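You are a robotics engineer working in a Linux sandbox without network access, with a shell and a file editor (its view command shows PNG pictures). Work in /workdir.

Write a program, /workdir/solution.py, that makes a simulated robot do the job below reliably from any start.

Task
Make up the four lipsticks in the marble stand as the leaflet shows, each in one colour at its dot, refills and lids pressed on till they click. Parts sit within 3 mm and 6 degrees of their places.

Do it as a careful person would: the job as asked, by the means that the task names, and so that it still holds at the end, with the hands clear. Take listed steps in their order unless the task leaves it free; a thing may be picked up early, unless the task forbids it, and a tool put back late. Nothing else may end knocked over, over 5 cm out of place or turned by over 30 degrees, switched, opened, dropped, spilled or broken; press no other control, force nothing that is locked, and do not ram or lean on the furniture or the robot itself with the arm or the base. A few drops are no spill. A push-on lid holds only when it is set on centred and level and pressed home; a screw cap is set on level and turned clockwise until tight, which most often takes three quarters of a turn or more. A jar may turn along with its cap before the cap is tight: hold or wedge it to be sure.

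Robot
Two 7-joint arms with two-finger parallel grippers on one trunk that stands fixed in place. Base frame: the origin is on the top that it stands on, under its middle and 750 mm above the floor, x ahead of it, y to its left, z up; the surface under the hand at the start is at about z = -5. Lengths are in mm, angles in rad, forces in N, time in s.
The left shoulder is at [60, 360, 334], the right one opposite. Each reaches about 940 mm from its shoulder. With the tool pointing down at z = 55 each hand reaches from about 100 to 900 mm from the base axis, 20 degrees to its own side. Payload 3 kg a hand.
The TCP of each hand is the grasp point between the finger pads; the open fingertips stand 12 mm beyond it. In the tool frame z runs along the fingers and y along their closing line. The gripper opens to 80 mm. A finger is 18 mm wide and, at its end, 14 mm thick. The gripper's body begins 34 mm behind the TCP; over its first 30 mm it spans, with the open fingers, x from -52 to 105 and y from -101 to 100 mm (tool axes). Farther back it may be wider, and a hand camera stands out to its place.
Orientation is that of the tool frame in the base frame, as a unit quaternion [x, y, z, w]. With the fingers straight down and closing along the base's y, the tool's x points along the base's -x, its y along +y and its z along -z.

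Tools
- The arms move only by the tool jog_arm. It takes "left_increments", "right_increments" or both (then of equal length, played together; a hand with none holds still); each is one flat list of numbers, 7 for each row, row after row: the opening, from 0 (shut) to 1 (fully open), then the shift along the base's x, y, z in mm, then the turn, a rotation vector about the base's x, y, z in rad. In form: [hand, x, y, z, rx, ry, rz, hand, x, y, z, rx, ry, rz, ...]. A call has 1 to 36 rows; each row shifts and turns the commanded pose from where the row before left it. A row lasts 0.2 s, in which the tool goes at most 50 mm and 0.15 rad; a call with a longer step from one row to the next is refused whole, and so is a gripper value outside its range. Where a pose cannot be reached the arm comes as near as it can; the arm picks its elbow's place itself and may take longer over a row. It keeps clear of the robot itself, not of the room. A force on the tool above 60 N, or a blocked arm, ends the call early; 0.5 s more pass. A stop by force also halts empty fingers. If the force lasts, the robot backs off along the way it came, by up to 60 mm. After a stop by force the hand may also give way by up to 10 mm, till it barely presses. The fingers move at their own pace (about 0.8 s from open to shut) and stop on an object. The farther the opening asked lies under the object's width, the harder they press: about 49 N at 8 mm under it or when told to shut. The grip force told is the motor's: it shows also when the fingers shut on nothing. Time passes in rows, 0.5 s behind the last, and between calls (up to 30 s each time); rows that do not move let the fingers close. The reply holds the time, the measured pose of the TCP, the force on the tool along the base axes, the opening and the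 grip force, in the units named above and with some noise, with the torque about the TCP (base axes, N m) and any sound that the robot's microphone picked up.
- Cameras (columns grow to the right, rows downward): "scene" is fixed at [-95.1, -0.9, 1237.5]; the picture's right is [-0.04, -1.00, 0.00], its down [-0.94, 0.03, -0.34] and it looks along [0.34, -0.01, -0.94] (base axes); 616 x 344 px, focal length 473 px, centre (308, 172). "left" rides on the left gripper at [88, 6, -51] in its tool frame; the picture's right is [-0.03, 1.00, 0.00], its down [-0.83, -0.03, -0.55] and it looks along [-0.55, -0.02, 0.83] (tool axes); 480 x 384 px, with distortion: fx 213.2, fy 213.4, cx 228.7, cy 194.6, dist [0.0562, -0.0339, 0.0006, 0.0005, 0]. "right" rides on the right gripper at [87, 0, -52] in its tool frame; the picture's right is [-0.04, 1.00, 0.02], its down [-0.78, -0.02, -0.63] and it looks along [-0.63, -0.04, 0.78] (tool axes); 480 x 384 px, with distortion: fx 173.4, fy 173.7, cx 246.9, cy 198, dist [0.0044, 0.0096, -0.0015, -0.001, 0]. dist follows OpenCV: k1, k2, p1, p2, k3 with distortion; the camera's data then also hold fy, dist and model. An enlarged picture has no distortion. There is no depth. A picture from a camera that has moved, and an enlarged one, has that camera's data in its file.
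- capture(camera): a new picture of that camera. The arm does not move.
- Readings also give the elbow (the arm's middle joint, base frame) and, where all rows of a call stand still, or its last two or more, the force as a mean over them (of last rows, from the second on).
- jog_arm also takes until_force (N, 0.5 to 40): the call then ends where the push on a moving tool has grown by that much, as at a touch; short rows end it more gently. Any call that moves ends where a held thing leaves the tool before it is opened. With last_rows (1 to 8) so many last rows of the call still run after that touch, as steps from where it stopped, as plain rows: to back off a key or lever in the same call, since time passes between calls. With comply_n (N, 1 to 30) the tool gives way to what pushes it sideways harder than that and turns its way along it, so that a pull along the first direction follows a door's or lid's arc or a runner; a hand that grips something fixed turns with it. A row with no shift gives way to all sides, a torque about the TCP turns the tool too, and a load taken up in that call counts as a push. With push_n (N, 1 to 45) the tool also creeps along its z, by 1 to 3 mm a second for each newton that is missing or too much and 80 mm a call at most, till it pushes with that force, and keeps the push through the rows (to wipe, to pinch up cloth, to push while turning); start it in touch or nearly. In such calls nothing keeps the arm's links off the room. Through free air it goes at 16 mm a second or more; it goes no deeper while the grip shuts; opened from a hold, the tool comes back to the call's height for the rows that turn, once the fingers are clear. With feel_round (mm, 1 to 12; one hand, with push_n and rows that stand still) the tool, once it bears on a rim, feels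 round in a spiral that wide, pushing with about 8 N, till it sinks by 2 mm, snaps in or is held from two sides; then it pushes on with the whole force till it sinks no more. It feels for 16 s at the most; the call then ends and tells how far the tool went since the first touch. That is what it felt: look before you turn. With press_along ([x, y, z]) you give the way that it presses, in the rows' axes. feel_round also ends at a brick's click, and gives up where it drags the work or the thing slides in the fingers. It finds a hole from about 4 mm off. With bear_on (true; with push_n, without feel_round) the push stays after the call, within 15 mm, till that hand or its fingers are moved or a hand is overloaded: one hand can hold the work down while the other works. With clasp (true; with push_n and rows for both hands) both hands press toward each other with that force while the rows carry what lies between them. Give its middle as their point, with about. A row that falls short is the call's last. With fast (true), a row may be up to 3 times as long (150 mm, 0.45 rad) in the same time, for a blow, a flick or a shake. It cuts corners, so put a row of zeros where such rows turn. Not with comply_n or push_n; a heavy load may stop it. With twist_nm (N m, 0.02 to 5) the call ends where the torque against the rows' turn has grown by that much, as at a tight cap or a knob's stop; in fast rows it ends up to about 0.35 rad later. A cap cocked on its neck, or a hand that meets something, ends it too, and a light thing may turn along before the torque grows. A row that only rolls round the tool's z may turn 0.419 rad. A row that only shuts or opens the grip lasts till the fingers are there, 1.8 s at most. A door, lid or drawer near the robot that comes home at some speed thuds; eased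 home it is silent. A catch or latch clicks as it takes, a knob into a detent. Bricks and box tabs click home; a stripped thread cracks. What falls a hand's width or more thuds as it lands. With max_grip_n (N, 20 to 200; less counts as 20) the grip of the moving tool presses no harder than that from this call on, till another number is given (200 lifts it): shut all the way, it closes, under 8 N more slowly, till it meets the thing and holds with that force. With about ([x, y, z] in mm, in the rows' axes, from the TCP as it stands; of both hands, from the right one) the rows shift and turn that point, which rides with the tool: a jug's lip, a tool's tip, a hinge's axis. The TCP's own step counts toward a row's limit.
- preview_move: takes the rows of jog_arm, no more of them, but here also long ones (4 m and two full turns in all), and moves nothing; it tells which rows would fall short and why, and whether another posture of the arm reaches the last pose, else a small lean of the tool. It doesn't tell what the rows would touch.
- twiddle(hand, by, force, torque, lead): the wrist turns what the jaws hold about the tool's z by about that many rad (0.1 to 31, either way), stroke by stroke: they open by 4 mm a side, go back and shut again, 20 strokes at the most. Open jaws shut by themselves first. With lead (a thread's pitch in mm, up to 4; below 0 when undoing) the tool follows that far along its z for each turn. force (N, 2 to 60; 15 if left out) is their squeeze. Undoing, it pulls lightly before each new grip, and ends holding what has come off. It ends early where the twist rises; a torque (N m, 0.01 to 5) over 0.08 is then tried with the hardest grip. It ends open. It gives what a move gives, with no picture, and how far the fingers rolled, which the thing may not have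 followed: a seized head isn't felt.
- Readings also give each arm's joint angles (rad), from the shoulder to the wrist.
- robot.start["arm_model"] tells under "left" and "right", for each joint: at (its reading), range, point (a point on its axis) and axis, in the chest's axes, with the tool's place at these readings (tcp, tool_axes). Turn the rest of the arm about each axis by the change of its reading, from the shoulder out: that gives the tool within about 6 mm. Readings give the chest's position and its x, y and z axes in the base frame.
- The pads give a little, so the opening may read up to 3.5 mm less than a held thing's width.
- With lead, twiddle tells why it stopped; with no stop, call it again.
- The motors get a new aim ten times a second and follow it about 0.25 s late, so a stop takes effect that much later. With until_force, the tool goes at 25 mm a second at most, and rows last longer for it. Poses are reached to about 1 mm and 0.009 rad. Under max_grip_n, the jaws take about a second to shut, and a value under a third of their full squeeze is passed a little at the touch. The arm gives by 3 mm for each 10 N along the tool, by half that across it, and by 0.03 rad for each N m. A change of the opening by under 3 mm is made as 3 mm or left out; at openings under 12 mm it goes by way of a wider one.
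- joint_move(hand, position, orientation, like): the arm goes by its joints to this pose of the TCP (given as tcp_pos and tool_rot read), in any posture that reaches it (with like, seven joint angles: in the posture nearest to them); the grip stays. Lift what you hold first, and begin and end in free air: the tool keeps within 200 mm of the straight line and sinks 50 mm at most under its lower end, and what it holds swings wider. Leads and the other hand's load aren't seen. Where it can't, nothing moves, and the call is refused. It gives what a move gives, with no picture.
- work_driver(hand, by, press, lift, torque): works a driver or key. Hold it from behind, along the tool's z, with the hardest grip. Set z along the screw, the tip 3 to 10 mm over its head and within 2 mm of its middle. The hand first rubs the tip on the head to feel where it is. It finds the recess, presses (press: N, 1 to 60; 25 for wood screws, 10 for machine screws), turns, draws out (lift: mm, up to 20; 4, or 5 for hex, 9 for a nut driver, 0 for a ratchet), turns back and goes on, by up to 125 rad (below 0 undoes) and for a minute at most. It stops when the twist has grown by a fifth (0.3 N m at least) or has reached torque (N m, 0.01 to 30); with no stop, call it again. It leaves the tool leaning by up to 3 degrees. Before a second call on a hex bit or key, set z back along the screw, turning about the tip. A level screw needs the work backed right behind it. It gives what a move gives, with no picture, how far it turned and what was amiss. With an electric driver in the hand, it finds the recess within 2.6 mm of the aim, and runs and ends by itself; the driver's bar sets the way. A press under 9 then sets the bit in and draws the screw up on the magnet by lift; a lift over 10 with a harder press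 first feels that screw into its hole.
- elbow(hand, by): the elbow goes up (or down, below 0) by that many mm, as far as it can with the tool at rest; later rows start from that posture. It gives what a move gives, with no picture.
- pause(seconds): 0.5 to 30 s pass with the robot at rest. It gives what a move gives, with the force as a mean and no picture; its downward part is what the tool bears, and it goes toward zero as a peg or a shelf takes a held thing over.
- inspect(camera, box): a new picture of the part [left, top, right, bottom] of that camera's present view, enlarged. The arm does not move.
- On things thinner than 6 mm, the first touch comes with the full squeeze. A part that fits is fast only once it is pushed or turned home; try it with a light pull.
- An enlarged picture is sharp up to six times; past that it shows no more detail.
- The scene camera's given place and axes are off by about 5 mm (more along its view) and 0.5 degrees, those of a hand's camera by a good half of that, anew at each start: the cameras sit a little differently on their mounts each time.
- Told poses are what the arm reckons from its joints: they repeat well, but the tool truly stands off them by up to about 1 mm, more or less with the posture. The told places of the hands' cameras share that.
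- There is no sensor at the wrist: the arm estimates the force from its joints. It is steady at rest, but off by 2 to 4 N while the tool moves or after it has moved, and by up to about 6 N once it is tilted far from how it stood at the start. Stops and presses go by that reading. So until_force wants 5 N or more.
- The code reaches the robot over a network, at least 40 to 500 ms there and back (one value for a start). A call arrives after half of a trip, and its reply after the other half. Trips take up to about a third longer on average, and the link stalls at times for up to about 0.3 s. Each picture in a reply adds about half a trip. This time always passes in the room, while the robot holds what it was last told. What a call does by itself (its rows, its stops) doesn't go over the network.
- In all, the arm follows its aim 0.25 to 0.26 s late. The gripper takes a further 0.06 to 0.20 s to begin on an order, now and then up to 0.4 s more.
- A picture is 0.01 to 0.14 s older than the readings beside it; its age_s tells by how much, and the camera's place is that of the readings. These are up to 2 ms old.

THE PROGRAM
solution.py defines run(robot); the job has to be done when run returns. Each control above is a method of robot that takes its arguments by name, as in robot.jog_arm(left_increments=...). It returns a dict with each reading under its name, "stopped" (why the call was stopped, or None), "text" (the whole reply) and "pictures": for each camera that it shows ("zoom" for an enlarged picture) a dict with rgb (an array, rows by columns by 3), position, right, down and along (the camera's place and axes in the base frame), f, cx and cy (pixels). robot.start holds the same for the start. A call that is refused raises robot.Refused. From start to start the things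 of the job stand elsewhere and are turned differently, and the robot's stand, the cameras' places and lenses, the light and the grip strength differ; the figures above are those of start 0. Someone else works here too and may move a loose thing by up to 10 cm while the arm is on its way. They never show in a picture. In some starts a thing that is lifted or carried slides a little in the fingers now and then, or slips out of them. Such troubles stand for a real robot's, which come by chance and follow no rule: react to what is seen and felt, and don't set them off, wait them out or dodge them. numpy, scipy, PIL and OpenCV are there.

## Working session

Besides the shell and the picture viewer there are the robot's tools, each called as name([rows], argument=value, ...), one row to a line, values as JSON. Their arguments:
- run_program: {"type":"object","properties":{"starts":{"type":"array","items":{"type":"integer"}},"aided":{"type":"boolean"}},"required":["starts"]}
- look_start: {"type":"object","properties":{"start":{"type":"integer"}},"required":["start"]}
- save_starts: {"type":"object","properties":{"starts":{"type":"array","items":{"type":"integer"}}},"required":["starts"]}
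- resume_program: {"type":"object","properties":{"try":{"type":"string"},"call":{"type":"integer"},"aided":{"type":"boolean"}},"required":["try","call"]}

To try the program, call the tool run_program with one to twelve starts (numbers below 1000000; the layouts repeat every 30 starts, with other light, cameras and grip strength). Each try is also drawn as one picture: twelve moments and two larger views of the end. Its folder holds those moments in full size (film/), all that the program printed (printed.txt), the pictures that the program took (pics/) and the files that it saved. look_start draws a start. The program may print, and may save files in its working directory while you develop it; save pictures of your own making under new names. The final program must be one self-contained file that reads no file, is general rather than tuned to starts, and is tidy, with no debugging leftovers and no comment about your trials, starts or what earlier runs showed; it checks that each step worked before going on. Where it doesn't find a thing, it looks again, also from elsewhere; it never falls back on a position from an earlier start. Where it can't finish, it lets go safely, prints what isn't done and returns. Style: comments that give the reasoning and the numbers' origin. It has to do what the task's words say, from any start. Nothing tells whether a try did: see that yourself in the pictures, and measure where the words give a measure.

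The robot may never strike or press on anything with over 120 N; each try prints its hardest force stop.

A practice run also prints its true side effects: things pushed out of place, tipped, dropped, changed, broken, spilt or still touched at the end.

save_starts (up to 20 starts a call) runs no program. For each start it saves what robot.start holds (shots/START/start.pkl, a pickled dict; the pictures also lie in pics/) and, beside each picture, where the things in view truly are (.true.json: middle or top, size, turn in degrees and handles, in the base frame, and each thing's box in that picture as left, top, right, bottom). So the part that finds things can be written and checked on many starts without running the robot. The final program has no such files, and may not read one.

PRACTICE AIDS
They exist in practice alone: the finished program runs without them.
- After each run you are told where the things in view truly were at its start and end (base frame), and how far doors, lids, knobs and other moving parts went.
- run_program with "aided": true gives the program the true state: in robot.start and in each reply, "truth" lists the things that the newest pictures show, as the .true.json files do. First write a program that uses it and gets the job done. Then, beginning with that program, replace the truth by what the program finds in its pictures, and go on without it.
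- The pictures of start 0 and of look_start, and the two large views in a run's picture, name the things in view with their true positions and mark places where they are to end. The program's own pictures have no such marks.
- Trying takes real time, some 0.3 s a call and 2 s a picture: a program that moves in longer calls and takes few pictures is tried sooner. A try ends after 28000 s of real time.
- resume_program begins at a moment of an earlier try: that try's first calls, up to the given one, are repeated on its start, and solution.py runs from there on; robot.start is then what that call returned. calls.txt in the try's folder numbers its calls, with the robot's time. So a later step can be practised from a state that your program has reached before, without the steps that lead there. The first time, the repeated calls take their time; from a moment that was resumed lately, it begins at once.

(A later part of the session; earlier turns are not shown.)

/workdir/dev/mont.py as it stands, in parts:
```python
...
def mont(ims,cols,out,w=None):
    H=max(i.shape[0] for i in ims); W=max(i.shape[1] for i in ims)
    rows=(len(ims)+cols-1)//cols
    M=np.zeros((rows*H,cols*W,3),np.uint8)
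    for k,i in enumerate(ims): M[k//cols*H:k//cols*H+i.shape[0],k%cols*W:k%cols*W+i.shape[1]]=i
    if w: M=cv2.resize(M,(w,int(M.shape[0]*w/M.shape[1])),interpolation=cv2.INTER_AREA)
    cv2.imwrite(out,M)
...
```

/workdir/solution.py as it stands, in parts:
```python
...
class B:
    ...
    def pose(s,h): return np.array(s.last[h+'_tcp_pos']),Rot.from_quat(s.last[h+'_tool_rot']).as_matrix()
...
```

```bash
cd /workdir; cut -c1-500 runs/010*/printed.txt | sed -n '25,39p'
```

```text
grip left 70 70.2 0.0 [-0.6, -0.2, 0.5] [400.0, 207.1, 8.4]
move left [400. 207.  50.] err [-0.3  0.4 -0.7] [ 0.24 -0.09  0.11] F [-0.2, 0.5, 0.0] None [-1.46 -0.52  2.14  2.67  1.21  0.46  1.08] []
[{'name': 'lipstick refill', 'centre': [400.0, 210.0, 3.0], 'size': [17.0, 17.0, 54.0], 'yaw': 86.0, 'tilt': 90, 'foot_top_z': [-7.0, 14.0]}]
move left [400. 207.  60.] err [-0.4  0.4 -0.7] [-0.11  0.11 -0.34] F [1.4, 0.3, -0.6] None [-1.64 -0.34  2.27  2.72  0.93  0.33 -0.25] []
move left [400. 207.  60.] err [-0.8  0.2 -1.2] [ 0.15 -0.18 -0.39] F [0.7, 0.3, -0.1] None [-1.97 -0.24  2.54  2.76  0.63  0.23 -1.78] []
move left [373.93 210.    60.05] err [-0.93 -0.3  -0.85] [ 0.08 -0.15 -0.45] F [0.8, 1.9, -0.5] None [-1.87 -0.33  2.46  3.    0.01 -0.4  -2.51] []
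move left [373.93 210.    10.05] err [-1.63 -0.7  -0.45] [ 0.13 -0.17 -0.09] F [1.7, 0.8, 0.2] None [-1.98 -0.6   2.56  2.91 -0.16 -0.57 -2.29] []
grip left 0 11.3 48.9 [-0.5, 3.2, 3.6] [372.6, 209.9, 9.5]
move left [373.93 210.   180.05] err [-0.53 -0.1  -1.05] [ 0.02 -0.15 -0.11] F [0.7, 0.7, -1.4] None [-0.29 -0.59  1.14  2.99  1.03  0.32 -3.28] []
move left [400. 150. 190.] err [-0.6 -0.5 -2. ] [ 0.01  0.16 -0.3 ] F [0.5, 1.8, 0.3] None [-0.75 -0.77  1.38  2.63  0.97  0.98 -1.89] []
move left [350.   0. 190.] err [-1.1  0.  -1.9] [ 0.17 -0.03  0.11] F [-0.8, -0.6, -1.2] None [ 2.39 -0.94 -1.85  2.37 -2.84 -0.12 -1.64] []
move right [350.   -86.01 241.62] err [-0.2  -0.39 -0.82] [ 0.03 -0.05  0.1 ] F [2.7, -0.5, 1.7] None [ 1.65 -0.85 -1.15  2.96  0.72  0.1  -0.23] []
move right [350.   -61.44 224.41] err [ 0.1  -0.66 -0.41] [-0.08 -0.05  0.1 ] F [3.8, 1.1, 1.0] None [ 1.87 -0.89 -1.28  2.92  0.74 -0.03 -0.28] []
move right [350.   -28.67 201.47] err [ 0.1  -1.73  2.43] [ 1.05 -0.21  0.15] F [1.5, -7.5, 6.3] None [ 2.11 -1.   -1.46  2.86  0.72 -0.2  -0.33] []
grip right 0 15.6 49.8 [0.8, -42.0, 5.9] [350.4, -31.0, 201.5]
```

View /workdir/dev/a.png

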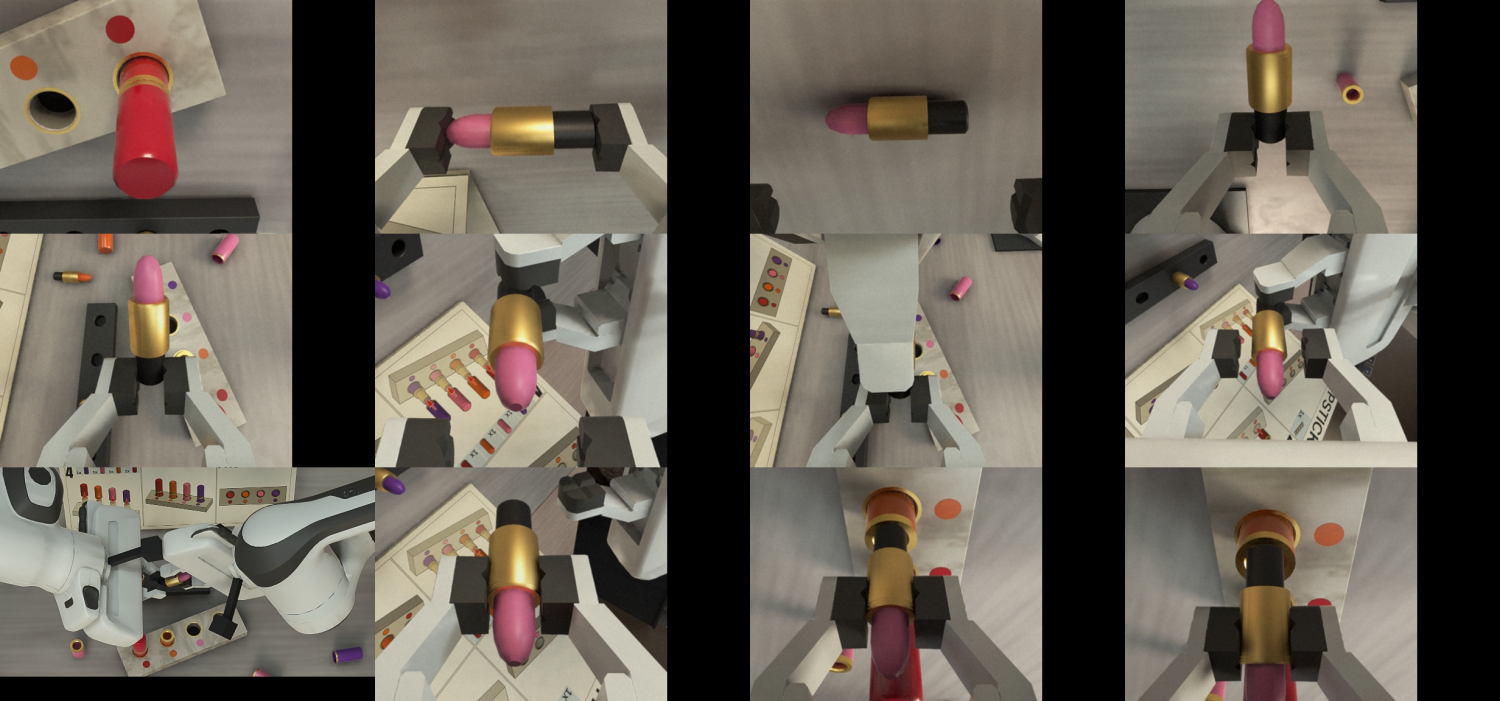

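```bash
cd /workdir
mkdir -p dev/src; cat > dev/src/10_geometry.py <<'E'

# ---------------------------------------------------------------- geometry

UP = np.array([0.0, 0.0, 1.0])
HANDS = ("left", "right")


def other(hand):
    return "right" if hand == "left" else "left"


def unit(v):
    v = np.asarray(v, float)
    return v / np.maximum(np.linalg.norm(v, axis=-1, keepdims=True), 1e-9)


def dot(a, b):
    return np.sum(a * b, axis=-1)


def turn(vector):
    """Rotation matrix of a rotation vector."""
    return Rotation.from_rotvec(vector).as_matrix()


def turn_between(start, end):
    """Rotation vector, in base axes, that takes one orientation to another."""
    return Rotation.from_matrix(end @ start.T).as_rotvec()


def swing(a, b):
    """The smallest rotation that takes direction a to direction b."""
    return turn(unit(np.cross(a, b)) * angle_between(a, b))


def angle_between(a, b):
    return float(np.arctan2(np.linalg.norm(np.cross(a, b)), a @ b))


def heading(angle):
    return np.array([np.cos(angle), np.sin(angle), 0.0])


def frame(z, x):
    """Orientation with its z along z and its x as near to x as can be."""
    z = unit(z)
    y = unit(np.cross(z, x))
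    return np.column_stack([np.cross(y, z), y, z])


def frame_about(z):
    """Any orientation with its z along z."""
    return frame(z, np.eye(3)[np.argmin(np.abs(z))])


class Pose:
    """A place p and an orientation R (its columns are the frame's axes)."""

    def __init__(self, p, R):
        self.p, self.R = np.array(p, float), np.array(R, float)

    def __matmul__(self, inner):
        return Pose(self.p + self.R @ inner.p, self.R @ inner.R)

    def inverse(self):
        return Pose(-self.R.T @ self.p, self.R.T)

    def world(self, points):
        return np.asarray(points, float) @ self.R.T + self.p

    def local(self, points):
        return (np.asarray(points, float) - self.p) @ self.R

    def shifted(self, by):
        return Pose(self.p + by, self.R)


class Box:
    def __init__(self, pose, half):
        self.pose, self.half = pose, np.array(half, float)

    @classmethod
    def between(cls, low, high):
        low, high = np.array(low, float), np.array(high, float)
        return cls(Pose((low + high) / 2, np.eye(3)), np.abs(high - low) / 2)

    def carried(self, pose):
        return Box(pose @ self.pose, self.half)

    def distance(self, points):
        """Signed distance: below zero inside."""
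        q = np.abs(self.pose.local(points)) - self.half
        return np.linalg.norm(np.maximum(q, 0), axis=-1) + np.minimum(q.max(axis=-1), 0)

    def surface(self, step):
        lines = [np.linspace(-h, h, int(np.ceil(2 * h / step)) + 1) for h in self.half]
        grid = np.stack(np.meshgrid(*lines), axis=-1).reshape(-1, 3)
        return self.pose.world(grid[np.isclose(np.abs(grid), self.half).any(axis=1)])

    def hides(self, eye, points, grow=0.0):
        """Which of the points have this box between themselves and the eye."""
        start = self.pose.local(eye)
        way = self.pose.local(points) - start
        way = np.where(np.abs(way) < 1e-9, 1e-9, way)
        a, b = (-self.half - grow - start) / way, (self.half + grow - start) / way
        enter, leave = np.minimum(a, b).max(axis=-1), np.maximum(a, b).min(axis=-1)
        return (enter < leave) & (enter < 1) & (leave > 0)
E
cat > dev/src/20_kinematics.py <<'E'


# -------------------------------------------------------------- kinematics

# Link lengths, as the joint points of robot.start["arm_model"] give them.
UPPER_ARM, FOREARM, ELBOW_OFFSET, WRIST_OFFSET, TOOL_LENGTH = 316.0, 384.0, 82.5, 88.0, 207.0


class Kinematics:
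    """One arm's joints. The left arm is the right one mirrored in y."""

    def __init__(self, start, hand):
        model = start["arm_model"][hand]
        self.mirror = np.array([1.0, -1.0 if hand == "left" else 1.0, 1.0])
        self.shoulder = np.array(start["chest position"]) + model["point"][0]
        self.low, self.high = np.array(model["range"]).T

    def margin(self, joints):
        """How far the nearest joint is from its stop."""
        return np.minimum(joints - self.low, self.high - joints).min(axis=-1)

    def forward(self, joints):
        """For rows of joint angles: TCP, tool axes, and the links as a chain of points."""
        joints = np.atleast_2d(joints)
        about = lambda axis, k: turn(np.outer(joints[:, k], axis))
        y_axis = [0.0, 1.0, 0.0]
        upper = about(UP, 0) @ about(y_axis, 1) @ about(UP, 2)
        fore = upper @ about(y_axis, 3)
        wrist = fore @ about(UP, 4) @ about(y_axis, 5)
        tool = wrist @ about(UP, 6)
        steps = [0 * upper[..., 0], upper[..., 2] * (UPPER_ARM - 100),
                 upper @ [ELBOW_OFFSET, 0, 100], fore @ [-ELBOW_OFFSET, 0, 100],
                 fore[..., 2] * (FOREARM - 100), wrist[..., 0] * -WRIST_OFFSET,
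                 tool[..., 2] * (TOOL_LENGTH - 150), tool[..., 2] * 150]
        chain = self.shoulder + np.cumsum(np.stack(steps, axis=1), axis=1) * self.mirror
        return chain[:, -1], tool * np.outer(self.mirror, self.mirror), chain[:, :-1]

    def postures(self, pose, margin=0.04):
        """All postures that reach a pose, in closed form for a sweep of the last joint."""
        x, y, z = (pose.R * np.outer(self.mirror, self.mirror)).T
        j7, bend, side = (g.ravel() for g in np.meshgrid(
            np.arange(self.low[6], self.high[6], 0.04), [1.0, -1.0], [1.0, -1.0]))
        outward = np.outer(np.sin(j7), y) - np.outer(np.cos(j7), x)
        axis6 = np.outer(np.sin(j7), x) + np.outer(np.cos(j7), y)
        wrist = (pose.p - self.shoulder) * self.mirror - TOOL_LENGTH * z - WRIST_OFFSET * outward
        span, way = np.linalg.norm(wrist, axis=1), unit(wrist)
        a, b = np.hypot(UPPER_ARM, ELBOW_OFFSET), np.hypot(FOREARM, ELBOW_OFFSET)
        kink_a, kink_b = np.arctan(ELBOW_OFFSET / UPPER_ARM), np.arctan(ELBOW_OFFSET / FOREARM)
        with np.errstate(invalid="ignore", divide="ignore"):   # out of reach gives NaN
            j4 = np.pi + kink_a + kink_b - np.arccos((a * a + b * b - span ** 2) / (2 * a * b))
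            off_line = np.arccos((b * b + span ** 2 - a * a) / (2 * b * span)) + kink_b
            along, across = dot(way, outward), way @ z
            slope = np.arctan2(across, along) + bend * np.arccos(np.cos(off_line) / np.hypot(along, across))
            axis5 = np.cos(slope)[:, None] * outward + np.outer(np.sin(slope), z)
            axis4 = unit(np.cross(way, axis5))
            axis3 = np.cos(j4)[:, None] * axis5 - np.sin(j4)[:, None] * np.cross(axis4, axis5)
            j1 = np.arctan2(side * axis3[:, 1], side * axis3[:, 0])
            j2 = side * np.arccos(np.clip(axis3[:, 2], -1, 1))
            axis2 = np.column_stack([-np.sin(j1), np.cos(j1), 0 * j1])
            j3 = np.arctan2(dot(np.cross(axis2, axis4), axis3), dot(axis2, axis4))
            j5 = np.arctan2(dot(np.cross(axis4, axis6), axis5), dot(axis4, axis6))
            j6 = (np.pi - slope) % (2 * np.pi) - np.pi / 2
            joints = np.column_stack([j1, j2, j3, j4, j5, j6, j7])
            return joints[self.margin(joints) > margin]

    def strain(self, joints):
        """A cost for postures: joints near their stops, and an elbow swung out sideways."""
        room = np.minimum(joints - self.low, self.high - joints)
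        # The arm is straight, and cannot follow a line, well before joint 4 meets its stop.
        room[:, 3] = np.minimum(room[:, 3], joints[:, 3] - 0.55)
        sideways = np.sin(joints[:, 1]) * np.sin(joints[:, 2])
        return (np.sum(np.maximum(1 - room / 0.45, 0) ** 2, axis=1) * 3 + 2.5 * sideways ** 2
                + 0.12 * joints[:, 2] ** 2 + 0.04 * joints[:, 4] ** 2)
E
cat > dev/src/00_head.py <<'E'
"""Make up four lipsticks in the marble stand."""

import itertools

import cv2
import numpy as np
from scipy import ndimage
from scipy.optimize import least_squares
from scipy.spatial.transform import Rotation
E
cat dev/src/*.py > /tmp/k.py; cat >> /tmp/k.py <<'E'
import pickle,time
np.set_printoptions(precision=3,suppress=True)
for s in (0,1,7):
    d=pickle.load(open(f'shots/{s}/start.pkl','rb'))
    for h in HANDS:
        K=Kinematics(d,h); q=np.array(d['arm_model'][h]['at']); p,R,c=K.forward(q)
        P=Pose(d[h+'_tcp_pos'],Rotation.from_quat(d[h+'_tool_rot']).as_matrix())
        t=time.time(); Q=K.postures(P); t=time.time()-t
        pp,RR,_=K.forward(Q)
        print(p[0]-P.p,turn_between(R[0],P.R),len(Q),np.abs(pp-P.p).max().round(4),np.abs(RR-P.R).max().round(5),Q[np.argmin(K.strain(Q))],q,round(t,4))
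E
python3 /tmp/k.py
cat > dev/e6.py <<'E'
def run(robot):
    np.set_printoptions(precision=2,suppress=True,linewidth=200)
    h='left'; K=Kinematics(robot.start,h)
    def jm(p,R,pick=None):
        Q=K.postures(Pose(p,R)); q=Q[np.argmin(K.strain(Q)+(0 if pick is None else pick(Q)))]
        r=robot.joint_move(hand=h,position=[float(v) for v in p],orientation=list(Rotation.from_matrix(R).as_quat()),like=list(q))
        print('jm',q,np.array(r[h+'_joint angles'])-q,np.array(r[h+'_tcp_pos'])-p,r['clock'],r['stopped'],r[h+'_force'],[l for l in r['text'].split('\n') if not l.startswith(('left_','right_','left joints','right joints','chest','clock'))])
        return r
    def jog(d,n,g=0,**k):
        r=robot.jog_arm(left_increments=[g,*d,0,0,0]*n,**k); print('  jog',np.array(r[h+'_joint angles']),r[h+'_tcp_pos'],r[h+'_force'],r[h+'_torque'],r['clock'],r['stopped']); return r
    DOWN=np.diag([-1.,1,-1])
    jm([430,300,420],DOWN)
    jm([228,498,90],frame(-UP,heading(1.7)),lambda Q:K.forward(Q)[2][:,2,1]*.002)
    jog([0,0,-20],4); jog([0,0,20],4)
    jm([430,380,200],DOWN)
    for a,x in ((0,-1),(55,1),(68,1),(40,-1)):
        a=np.radians(a); R=frame([np.sin(a),0,-np.cos(a)],[x,0,0])
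        jm([650,400,100],R); jog([0,0,-20 if x<0 and a else -32],2); r=jog([0,0,-2],25,until_force=6); print('   height',r[h+'_tcp_pos'][2]+5,'tip',12*np.cos(a)+9*np.sin(a)); jog([0,0,0],2); jog([0,0,30],2)
    print(' '*1500)
E
cat dev/src/*.py dev/e6.py > solution.py
```

```text
[ 0.241 -0.037 -0.227] [ 0.001 -0.     0.   ] 87 0.0 0.0 [ 0.213 -0.105  0.067  2.455  0.011  0.794  0.272] [-0.319 -0.125  0.599  2.453  0.1    0.797  0.205] 0.0009
[ 0.233  0.143 -0.04 ] [ 0. -0. -0.] 65 0.0 0.0 [ 0.257  0.305  0.049  1.787 -0.017  1.049  0.312] [ 0.228  0.307  0.082  1.786 -0.028  1.05   0.32 ] 0.0006
[ 0.066 -0.133 -0.078] [-0.    -0.001  0.   ] 85 0.0 0.0 [ 0.251  0.019  0.021  2.193 -0.001  0.929  0.272] [ 0.168  0.02   0.105  2.192 -0.003  0.93   0.274] 0.0005
[-0.154 -0.234  0.108] [ 0.  0. -0.] 87 0.0 0.0 [ 0.36  -0.27   0.04   2.364  0.012  1.047  0.392] [ 0.211 -0.275  0.181  2.365  0.056  1.048  0.357] 0.0005
[ 0.057 -0.452  0.128] [-0.    -0.     0.001] 59 0.0 0.0 [ 0.73   0.271 -0.018  1.771  0.005  1.1    0.712] [ 0.579  0.275  0.15   1.769 -0.045  1.102  0.744] 0.0005
[-0.205 -0.226  0.12 ] [0. 0. 0.] 84 0.0 0.0 [-0.222 -0.594  0.037  2.808  0.028  0.93  -0.208] [-0.265 -0.596  0.082  2.808  0.059  0.931 -0.233] 0.0004
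```

run_program(starts=[0], aided=true)

```text
start 0: the program crashed; ended at 39 s after 15 calls; force stops 0; side effects: none; picture: runs/011_start0/film.png
truly, at the start (base frame, mm): lipstick stand middle [320.0, -38.0, 6.0], turned -69.0 degrees; lipstick case middle [354.0, 224.0, 12.0], turned -46.0 degrees; lipstick case middle [416.0, 150.0, 12.0], turned 28.0 degrees; lipstick case middle [310.0, 134.0, 12.0], turned 16.0 degrees; lipstick case middle [352.0, -266.0, 12.0], turned 116.0 degrees; lipstick refill middle [423.0, -17.0, 28.0], turned -28.0 degrees; lipstick lid middle [496.0, 242.0, 6.0], turned 39.0 degrees; lipstick refill middle [471.0, -130.0, 3.0], turned -4.0 degrees; lipstick lid middle [428.0, -193.0, 6.0], turned -85.0 degrees; lipstick refill middle [423.0, 207.0, 3.0], turned 86.0 degrees; lipstick lid middle [247.0, -169.0, 6.0], turned 52.0 degrees; lipstick refill middle [423.0, 31.0, 28.0], turned -125.0 degrees; lipstick lid middle [286.0, -307.0, 6.0], turned 98.0 degrees; leaflet middle [620.0, -41.0, 119.0], turned -90.0 degrees; refill rack middle [423.0, 7.0, 5.0], turned -90.0 degrees
truly, at the end (base frame, mm): lipstick stand middle [320.0, -38.0, 6.0], turned -69.0 degrees; lipstick case middle [354.0, 224.0, 12.0], turned -46.0 degrees; lipstick case middle [416.0, 150.0, 12.0], turned 28.0 degrees; lipstick case middle [310.0, 134.0, 12.0], turned 16.0 degrees; lipstick case middle [352.0, -266.0, 12.0], turned 116.0 degrees; lipstick refill middle [423.0, -17.0, 28.0], turned -28.0 degrees; lipstick lid middle [496.0, 242.0, 6.0], turned 39.0 degrees; lipstick refill middle [471.0, -130.0, 3.0], turned -4.0 degrees; lipstick lid middle [428.0, -193.0, 6.0], turned -85.0 degrees; lipstick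 refill middle [423.0, 207.0, 3.0], turned 86.0 degrees; lipstick lid middle [247.0, -169.0, 6.0], turned 52.0 degrees; lipstick refill middle [423.0, 31.0, 28.0], turned -125.0 degrees; lipstick lid middle [286.0, -307.0, 6.0], turned 98.0 degrees; leaflet middle [620.0, -41.0, 119.0], turned -90.0 degrees; plastic leaf middle [956.0, 247.0, 13.0], turned -164.0 degrees; plastic leaf middle [977.0, 173.0, 13.0], turned -164.0 degrees
0, 0.2] []
  jog [-0.09  0.62  0.02  2.04 -0.03  0.49 -0.05] [649.8, 399.9, 36.1] [0.5, 1.1, 1.1] [-0.05, 0.08, 0.19] 18.4 None
  jog [-0.09  0.69  0.02  2.01 -0.03  0.45 -0.04] [650.2, 399.8, 7.6] [-0.9, 0.3, 0.4] [-0.09, -0.05, 0.13] 22.6 stopped in row 17 (left hand): the force on the tool changed by as much as was asked; the commanded pose now lies on the row's line, as far along as the tool got
   height 12.6 tip 12.0
  jog [-0.09  0.69  0.02  2.01 -0.03  0.44 -0.04] [650.2, 399.8, 7.6] [-0.7, 0.5, 0.0] [-0.11, -0.09, 0.14] 23.9 None
  jog [-0.09  0.55  0.02  2.05 -0.03  0.54 -0.05] [650.2, 399.7, 67.5] [0.2, 1.7, -0.2] [-0.17, 0.0, 0.11] 25.2 None
jm [ 0.94  0.74 -0.94  2.24  2.77  0.6   0.87] [ 0.03  0.03 -0.03  0.    0.    0.01  0.04] [ 0.5 -0.4  0. ] 30.0 None [1.5, 0.5, -0.9] []
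  jog [ 1.12  1.16 -1.03  2.21  2.86  0.76  1.21] [650.4, 400.2, 41.1] [1.6, 0.9, -0.9] [-0.06, 0.19, 0.06] 31.4 None
  jog [ 0.96  1.07 -0.9   2.15  2.86  0.73  1.05] [653.9, 401.0, 13.6] [1.8, 2.2, -1.4] [-0.09, 0.2, 0.02] 36.5 None
   height 18.6 tip 14.25528563481348
  jog [ 0.96  1.07 -0.9   2.15  2.86  0.73  1.05] [653.8, 400.9, 13.6] [2.1, 2.1, -1.1] [-0.11, 0.24, 0.04] 37.8 None
  jog [ 1.02  0.93 -0.99  2.22  2.73  0.68  1.07] [653.1, 401.4, 74.0] [3.1, 0.9, -0.1] [-0.04, 0.29, -0.05] 39.1 None
Traceback (most recent call last):
  File "solution.py", line 207, in run
    jm([650,400,100],R); jog([0,0,-20 if x<0 and a else -32],2); r=jog([0,0,-2],25,until_force=6); print('   height',r[h+'_tcp_pos'][2]+5,'tip',12*np.cos(a)+9*np.sin(a)); jog([0,0,0],2); jog([0,0,30],2)
    ~~^^^^^^^^^^^^^^^^^
  File "solution.py", line 194, in jm
    Q=K.postures(Pose(p,R)); q=Q[np.argmin(K.strain(Q)+(0 if pick is None else pick(Q)))]
                                 ~~~~~~~~~^^^^^^^^^^^^^^^^^^^^^^^^^^^^^^^^^^^^^^^^^^^^^^
ValueError: attempt to get argmin of an empty sequence
```

```bash
cd /workdir; cut -c1-330 runs/011*/printed.txt
```

```text
jm [ 0.14 -0.59  0.02  2.41  0.01  1.32  0.15] [-0. -0.  0.  0.  0. -0. -0.] [-0.2 -0.1 -0.1] 1.8 None [-0.3, 0.5, 1.4] []
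jm [ 0.37  0.21 -1.27  2.81 -2.5  -0.33  0.19] [ 0.  0. -0. -0. -0. -0.  0.] [0.  0.3 0.2] 6.2 None [0.3, 1.8, -0.1] []
  jog [-1.06  0.35  0.05  2.81 -2.27  0.03 -0.18] [227.9, 498.3, 9.4] [0.1, 0.9, 1.1] [-0.12, 0.02, 0.14] 8.2 None
  jog [ 0.39  0.21 -1.29  2.81 -2.48 -0.34  0.17] [228.1, 497.9, 90.4] [-0.7, -0.4, -1.0] [-0.04, 0.05, 0.14] 10.4 None
jm [-0.04 -0.31 -0.02  2.79 -0.01  0.66 -0.05] [ 0.01 -0.   -0.01  0.   -0.01 -0.    0.01] [-0.5  0.1  0.3] 14.8 None [0.6, 2.4, 0.9] []
jm [-0.1   0.48  0.04  2.07 -0.03  0.6  -0.05] [ 0.01  0.   -0.01 -0.    0.    0.01 -0.  ] [-0.3 -0.5  0. ] 17.1 None [-1.7, 0.0, 0.2] []
  jog [-0.09  0.62  0.02  2.04 -0.03  0.49 -0.05] [649.8, 399.9, 36.1] [0.5, 1.1, 1.1] [-0.05, 0.08, 0.19] 18.4 None
  jog [-0.09  0.69  0.02  2.01 -0.03  0.45 -0.04] [650.2, 399.8, 7.6] [-0.9, 0.3, 0.4] [-0.09, -0.05, 0.13] 22.6 stopped in row 17 (left hand): the force on the tool changed by as much as was asked; the commanded pose now lies on the row's line, as far along as the tool got
   height 12.6 tip 12.0
  jog [-0.09  0.69  0.02  2.01 -0.03  0.44 -0.04] [650.2, 399.8, 7.6] [-0.7, 0.5, 0.0] [-0.11, -0.09, 0.14] 23.9 None
  jog [-0.09  0.55  0.02  2.05 -0.03  0.54 -0.05] [650.2, 399.7, 67.5] [0.2, 1.7, -0.2] [-0.17, 0.0, 0.11] 25.2 None
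jm [ 0.94  0.74 -0.94  2.24  2.77  0.6   0.87] [ 0.03  0.03 -0.03  0.    0.    0.01  0.04] [ 0.5 -0.4  0. ] 30.0 None [1.5, 0.5, -0.9] []
  jog [ 1.12  1.16 -1.03  2.21  2.86  0.76  1.21] [650.4, 400.2, 41.1] [1.6, 0.9, -0.9] [-0.06, 0.19, 0.06] 31.4 None
  jog [ 0.96  1.07 -0.9   2.15  2.86  0.73  1.05] [653.9, 401.0, 13.6] [1.8, 2.2, -1.4] [-0.09, 0.2, 0.02] 36.5 None
   height 18.6 tip 14.25528563481348
  jog [ 0.96  1.07 -0.9   2.15  2.86  0.73  1.05] [653.8, 400.9, 13.6] [2.1, 2.1, -1.1] [-0.11, 0.24, 0.04] 37.8 None
  jog [ 1.02  0.93 -0.99  2.22  2.73  0.68  1.07] [653.1, 401.4, 74.0] [3.1, 0.9, -0.1] [-0.04, 0.29, -0.05] 39.1 None
Traceback (most recent call last):
  File "solution.py", line 207, in run
    jm([650,400,100],R); jog([0,0,-20 if x<0 and a else -32],2); r=jog([0,0,-2],25,until_force=6); print('   height',r[h+'_tcp_pos'][2]+5,'tip',12*np.cos(a)+9*np.sin(a)); jog([0,0,0],2); jog([0,0,30],2)
    ~~^^^^^^^^^^^^^^^^^
  File "solution.py", line 194, in jm
    Q=K.postures(Pose(p,R)); q=Q[np.argmin(K.strain(Q)+(0 if pick is None else pick(Q)))]
                                 ~~~~~~~~~^^^^^^^^^^^^^^^^^^^^^^^^^^^^^^^^^^^^^^^^^^^^^^
ValueError: attempt to get argmin of an empty sequence
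```

```bash
cd /workdir
cat > dev/m3.py <<'E'
import pickle,json,numpy as np,cv2,sys
sys.path.insert(0,'dev'); from mont import mont
ims=[]
for s in range(30):
    P=pickle.load(open(f'shots/{s}/start.pkl','rb'))['pictures']['scene']
    L=[t for t in json.load(open(f'shots/{s}/pics/000_scene.true.json'))['things'] if t['name']=='leaflet'][0]
    a=np.radians(L['yaw']+90); n=np.array([np.cos(a),np.sin(a),0]); l=np.array([-n[1],n[0],0])
    v,u=np.mgrid[200:-800:-6,800:-900:-6]
    X=np.array(L['centre'])*[1,1,0]+v[...,None]*n+u[...,None]*l-P['position']
    z=X@P['along']; im=cv2.remap(P['rgb'][...,::-1],(P['cx']+P['f']*(X@P['right'])/z).astype('f'),(P['cy']+P['f']*(X@P['down'])/z).astype('f'),cv2.INTER_LINEAR)
    for w in(550,650): cv2.line(im,((800+w)//6,0),((800+w)//6,200),(0,255,0),1)
    cv2.putText(im,str(s),(3,14),0,.5,(0,255,255))
    ims.append(im)
mont(ims,5,'dev/a.png')
E
python3 dev/m3.py
```

```text
(no output)
```

View /workdir/dev/a.png

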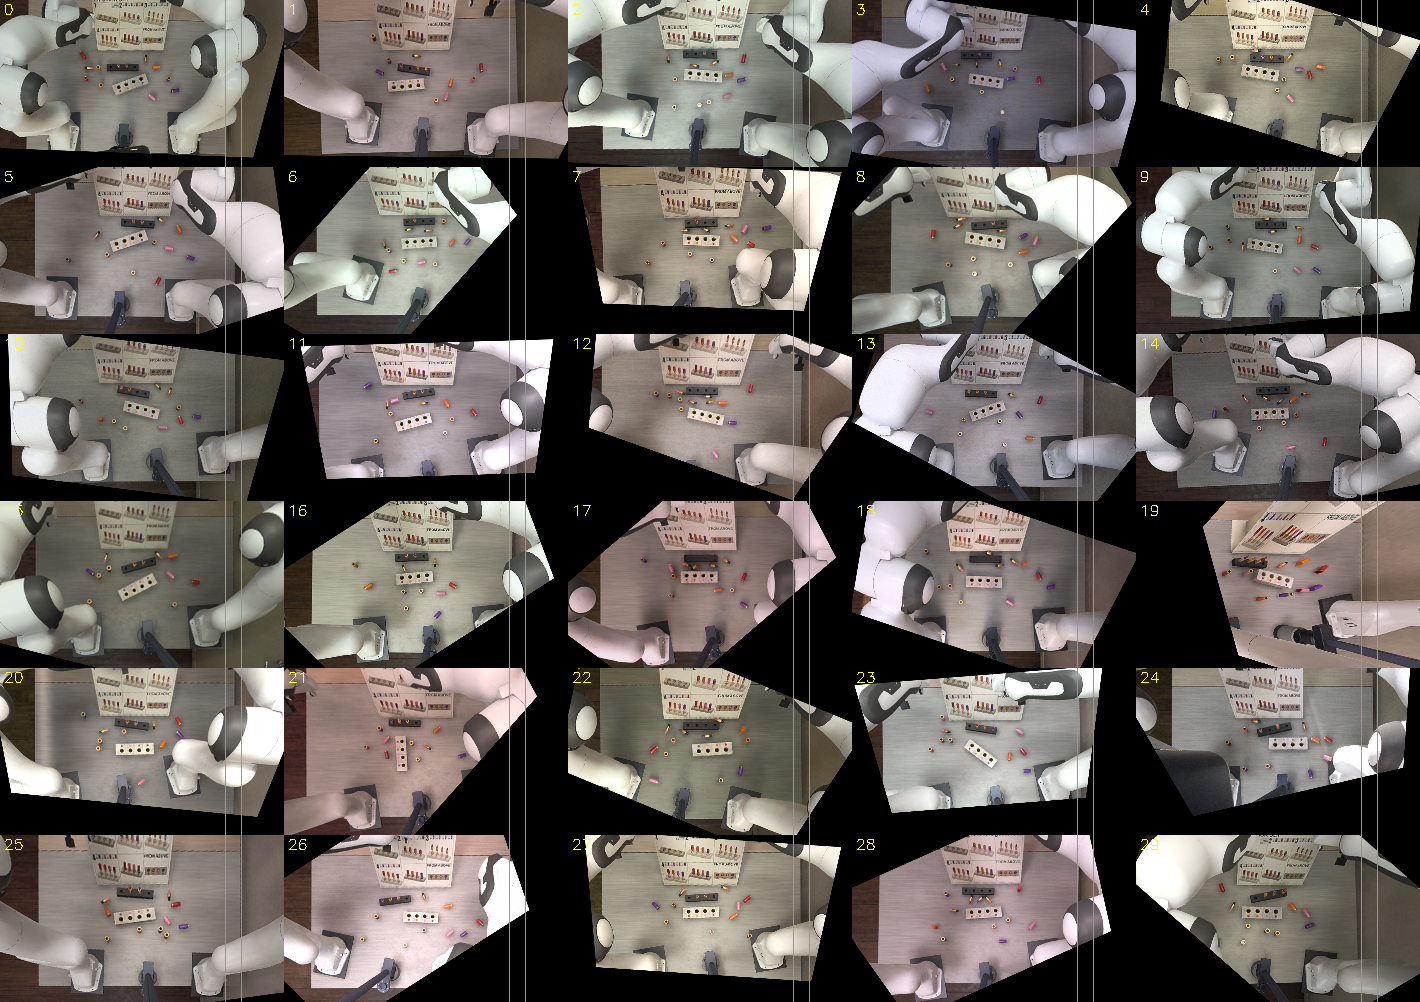

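```bash
cd /workdir
cat > dev/src/30_robot.py <<'E'


# ---------------------------------------------------------- arms and cameras

FULL_OPENING = 80.0
FINGERTIP = 12.0    # the fingertips stand this far beyond the TCP
PAD_HALF = 9.0      # half a finger's width


class Setback(Exception):
    """A step did not work; the job looks again and goes on from what it sees."""


class Picture:
    """An undistorted picture and the pose of its camera."""

    def __init__(self, rgb, f, centre, pose, tool=None, blinds=()):
        self.rgb, self.f, self.centre = rgb, f, np.array(centre, float)
        self.pose, self.tool = pose, tool
        self.blinds = list(blinds)   # boxes of the camera's own gripper
        self.size = np.array(rgb.shape[1::-1])

    def project(self, points):
        local = self.pose.local(points)
        return self.centre + self.f * local[..., :2] / np.maximum(local[..., 2:], 1.0)

    def rays(self, pixels):
        flat = (np.asarray(pixels, float) - self.centre) / self.f
        return unit(flat @ self.pose.R[:, :2].T + self.pose.R[:, 2])

    def on_level(self, pixels, z):
        rays = self.rays(pixels)
        return self.pose.p + rays * (z - self.pose.p[2]) / np.minimum(rays[..., 2:], -0.02)

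    def pixel_size(self, point):
        """Millimetres per pixel at a point."""
        return max(self.pose.local(point)[2], 1.0) / self.f

    def shows(self, points, border=2):
        pixels = self.project(points)
        seen = np.all((pixels > border) & (pixels < self.size - 1 - border), axis=-1)
        for box in self.blinds:
            seen &= ~box.hides(self.pose.p, points, 0.5)
        return seen

    def sample(self, pixels):
        """Colours at a grid of pixel places."""
        return cv2.remap(self.rgb, np.float32(pixels), None, cv2.INTER_LINEAR,
                         borderMode=cv2.BORDER_REPLICATE)


class Camera:
    """Takes enlarged pictures, and corrects their told poses by what was measured."""

    def __init__(self, link, name, arm=None):
        self.link, self.name, self.arm = link, name, arm
        self.lens = link.call("capture", camera=name)["pictures"][name]
        self.size = np.array(self.lens["rgb"].shape[1::-1], float)
        self.correction = Pose(np.zeros(3), np.eye(3))
        self.gain = np.ones(3, np.float32)
        self.mounts = []
        self.note_mount(self.lens)

    @staticmethod
    def told(data):
        axes = np.column_stack([data["right"], data["down"], data["along"]])
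        return Pose(data["position"], Rotation.from_matrix(axes).as_matrix())

    def note_mount(self, data):
        """The tool's turn is told to 3 digits only, so the mount is a mean over the first pictures."""
        if len(self.mounts) < 9:
            self.mounts.append(self.arm.pose.inverse() @ self.told(data) if self.arm else self.told(data))
            self.mount = Pose(np.mean([m.p for m in self.mounts], axis=0),
                              Rotation.from_matrix([m.R for m in self.mounts]).mean().as_matrix())

    @property
    def pose(self):
        return (self.arm.pose @ self.mount if self.arm else self.mount) @ self.correction

    def pixels(self, points):
        """Where points lie in the plain view; good enough to aim an enlargement."""
        local = self.pose.local(points)
        return [self.lens["cx"], self.lens["cy"]] + self.lens["f"] * local[..., :2] / np.maximum(local[..., 2:], 1.0)

    def take(self, middle=None, zoom=1.0):
        half = self.size / 2 / np.clip(zoom, 1.0, 6.0)
        middle = half if middle is None else np.clip(middle, half, self.size - half)
        box = [int(round(v)) for v in (*(middle - half), *(middle + half))]
        data = self.link.call("inspect", camera=self.name, box=box)["pictures"]["zoom"]
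        self.note_mount(data)
        tool = self.told(data) @ self.mount.inverse() if self.arm else None
        blinds = [b.carried(tool) for b in self.arm.blinds()] if self.arm else []
        # cx and cy count from the picture's corner, array indices from the first pixel's middle.
        return Picture(np.float32(data["rgb"]) * self.gain, data["f"], (data["cx"] - 0.5, data["cy"] - 0.5),
                       self.told(data) @ self.correction, tool, blinds)

    def look_at(self, point, radius):
        """A picture that holds a ball of that radius round the point."""
        ball = self.pixels(point + radius * unit([d for d in itertools.product((-1, 0, 1), repeat=3) if any(d)]))
        low, high = ball.min(axis=0), ball.max(axis=0)
        return self.take((low + high) / 2, np.min(self.size / (high - low)))


class Link:
    """Calls the robot, and keeps its newest readings and the sounds it heard."""

    def __init__(self, robot):
        self.robot, self.readings, self.sounds = robot, dict(robot.start), []

    def call(self, control, **arguments):
        try:
            reply = getattr(self.robot, control)(**arguments)
        except self.robot.Refused as refusal:
            raise Setback(f"{control} was refused: {refusal}") from None
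        self.readings.update(reply)
        self.sounds += [line for line in reply["text"].splitlines() if line.startswith("heard")]
        return reply


def finger_boxes(opening):
    """Each finger: its 18 x 14 mm end, and the two steps in which it thickens toward the body."""
    steps = ((PAD_HALF, 0, 14, -6, FINGERTIP), (9.5, 5, 19, -16, -6), (10.5, 8, 27, -34, -16))
    return [Box.between((-x, side * (opening / 2 + inner), back), (x, side * (opening / 2 + outer), front))
            for side in (-1, 1) for x, inner, outer, back, front in steps]


class Arm:
    def __init__(self, link, hand):
        self.link, self.hand = link, hand
        self.kinematics = Kinematics(link.readings, hand)
        self.aim = self.pose           # rows move on from the commanded pose, so it is tracked
        self.asked_opening = self.opening
        self.camera = Camera(link, hand, self)
        lens = self.camera.mount
        # The body is slim at its front and has its told width further back; the
        # camera is a cube of about 36 mm behind its lens, on a stalk from the flange.
        self.body = [Box.between((-25, -102, -55), (25, 102, -34)),
                     Box.between((-45, -102, -125), (34, 102, -55)),
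                     Box(lens.shifted(-18 * lens.R[:, 2]), (20, 19, 19)),
                     Box.between((34, lens.p[1] - 9, -108), (85, lens.p[1] + 9, -68))]
        self.body_points = np.vstack([box.surface(13) for box in self.body])
        self.load = None               # the held part, in the tool's frame

    def reading(self, name):
        return np.array(self.link.readings[f"{self.hand}_{name}"], float)

    @property
    def pose(self):
        return Pose(self.reading("tcp_pos"), Rotation.from_quat(self.reading("tool_rot")).as_matrix())

    @property
    def joints(self):
        return self.reading("joint angles")

    @property
    def opening(self):
        return float(self.reading("opening"))

    @property
    def force(self):
        return self.reading("force")

    def blinds(self):
        return finger_boxes(self.opening) + self.body[:1]

    def jog(self, shift, spin, rows, rest=0, **options):
        """Equal rows, then some at rest. True if the call was stopped early."""
        grip = self.asked_opening / FULL_OPENING
        numbers = [grip, *(shift / max(rows, 1)), *(spin / max(rows, 1))] * rows + [grip, 0, 0, 0, 0, 0, 0] * rest
        reply = self.link.call("jog_arm", **{f"{self.hand}_increments": [float(n) for n in numbers]}, **options)
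        cut_short = bool(reply["stopped"]) or "out of reach" in reply["text"]
        self.aim = self.pose if cut_short else Pose(self.aim.p + shift, turn(spin) @ self.aim.R)
        return bool(reply["stopped"])

    def line(self, goal, step=25.0, **options):
        """Straight to a pose, step mm a row. True if something stopped it."""
        shift, spin = goal.p - self.aim.p, turn_between(self.aim.R, goal.R)
        rows = max(np.linalg.norm(shift) / step, np.linalg.norm(spin) / 0.1, 1)
        return self.jog(shift, spin, min(int(np.ceil(rows)), 33), **options)

    def settle(self, goal, within=0.45):
        """Line, then trim by the readings: the joints stick by about half a millimetre."""
        self.line(goal)
        for _ in range(3):
            miss = goal.p - self.pose.p
            if np.linalg.norm(miss) < within:
                break
            if np.linalg.norm(miss) > 5:
                raise Setback(f"the {self.hand} hand does not get to its place")
            self.line(self.aim.shifted(0.8 * miss))

    def rest(self):
        """Stand still, and return the force as a mean."""
        self.jog(np.zeros(3), np.zeros(3), 0, rest=3)
        return self.force

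    def set_opening(self, opening, squeeze=200):
        self.asked_opening = float(np.clip(opening, 0, FULL_OPENING))
        self.jog(np.zeros(3), np.zeros(3), 0, rest=2, max_grip_n=squeeze)

    def take_posture(self, joints):
        places, axes, _ = self.kinematics.forward(joints)
        reply = self.link.call("joint_move", hand=self.hand, position=places[0].tolist(),
                               orientation=Rotation.from_matrix(axes[0]).as_quat().tolist(), like=joints.tolist())
        self.aim = self.pose if reply["stopped"] else Pose(places[0], axes[0])
        if reply["stopped"]:
            raise Setback(f"the {self.hand} arm was stopped on its way: {reply['stopped']}")
E
cat > dev/e7.py <<'E'
import pickle
def run(robot):
    link=Link(robot); arms={h:Arm(link,h) for h in HANDS}; scene=Camera(link,'scene'); out=[]
    T=robot.start['truth']; get=lambda n:[t for t in T if t['name'].endswith(n)]
    def keep(tag,cam,p,**k): out.append(dict(tag=tag,cam=cam,rgb=p.rgb.astype(np.uint8),f=p.f,centre=p.centre,p=p.pose.p,R=p.pose.R,tool=None if p.tool is None else (p.tool.p,p.tool.R),opening=arms[cam].opening if cam in arms else 0,**k))
    def go(h,p,yaw,test=False):
        K=arms[h].kinematics; Q=K.postures(Pose(p,frame(-UP,-heading(yaw))))
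        if not len(Q) or K.strain(Q).min()>1.5: return False
        if not test: arms[h].take_posture(Q[np.argmin(K.strain(Q))])
        return True
    sg={'left':1,'right':-1}
    for h in HANDS: a=arms[h]; a.line(a.aim.shifted(UP*(430-a.aim.p[2])),45); go(h,[430,300*sg[h],520],0)
    zoom=np.linalg.norm(scene.pose.p-[330,0,0])/scene.lens['f']/0.8
    n=int(np.ceil(zoom-.2)); zoom=n-.1
    for i in range(n):
        for j in range(n): keep('tile','scene',scene.take(scene.size*[(i+.5)/n,(j+.5)/n],zoom))
    S=get('stand')[0]; c=np.array(S['centre']); top=S['foot_top_z'][1]; c[2]=top; s=S['size'][0]/220; ex=heading(np.radians(S['yaw'])); ey=np.cross(UP,ex)
    L=get('leaflet')[0]; ly=np.radians(L['yaw']+90); touch={}
    parts=get('case')+get('k refill')+get('lid')
    for h in HANDS:
        a=arms[h]; az=np.arctan2(*(c-a.kinematics.shoulder)[1::-1])
        go(h,c+UP*220,ly); keep('wide',h,a.camera.take())
        for dz,yaw in((220,ly),(125,az+1.3),(125,az-1.3),(90,az)):
            if go(h,c+UP*dz,yaw):
                for k in(-1,1): keep('cal',h,a.camera.look_at(c+ex*75*s*k,36))
        a.set_opening(0); P=Pose(c-ey*10+UP*22,a.aim.R); go(h,c+UP*90,ly); P.R=a.aim.R
        a.line(P); a.line(P.shifted(-UP*16),2,until_force=6); touch[h]=a.pose.p[2]; a.line(P.shifted(UP*110)); a.set_opening(36)
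        for t in parts:
            p=np.array(t['centre'])
            if (p[1]>c[1])==(h=='left') and go(h,p+UP*120,ly,True) and abs(p[1])<330 and p[0]>220:
                go(h,[p[0],p[1],140],ly); a.line(Pose([p[0],p[1],max(t['foot_top_z'][1]+35,62)],a.aim.R)); keep('part',h,a.camera.look_at(p,42),truth=t); a.line(Pose([p[0],p[1],140],a.aim.R))
        a.line(a.aim.shifted(UP*100),45); go(h,[430,300*sg[h],520],0)
    pickle.dump(dict(pics=out,truth=T,touch=touch),open('data.pkl','wb')); print(touch,top)
E
cat dev/src/*.py dev/e7.py > solution.py
```

```text
(no output)
```

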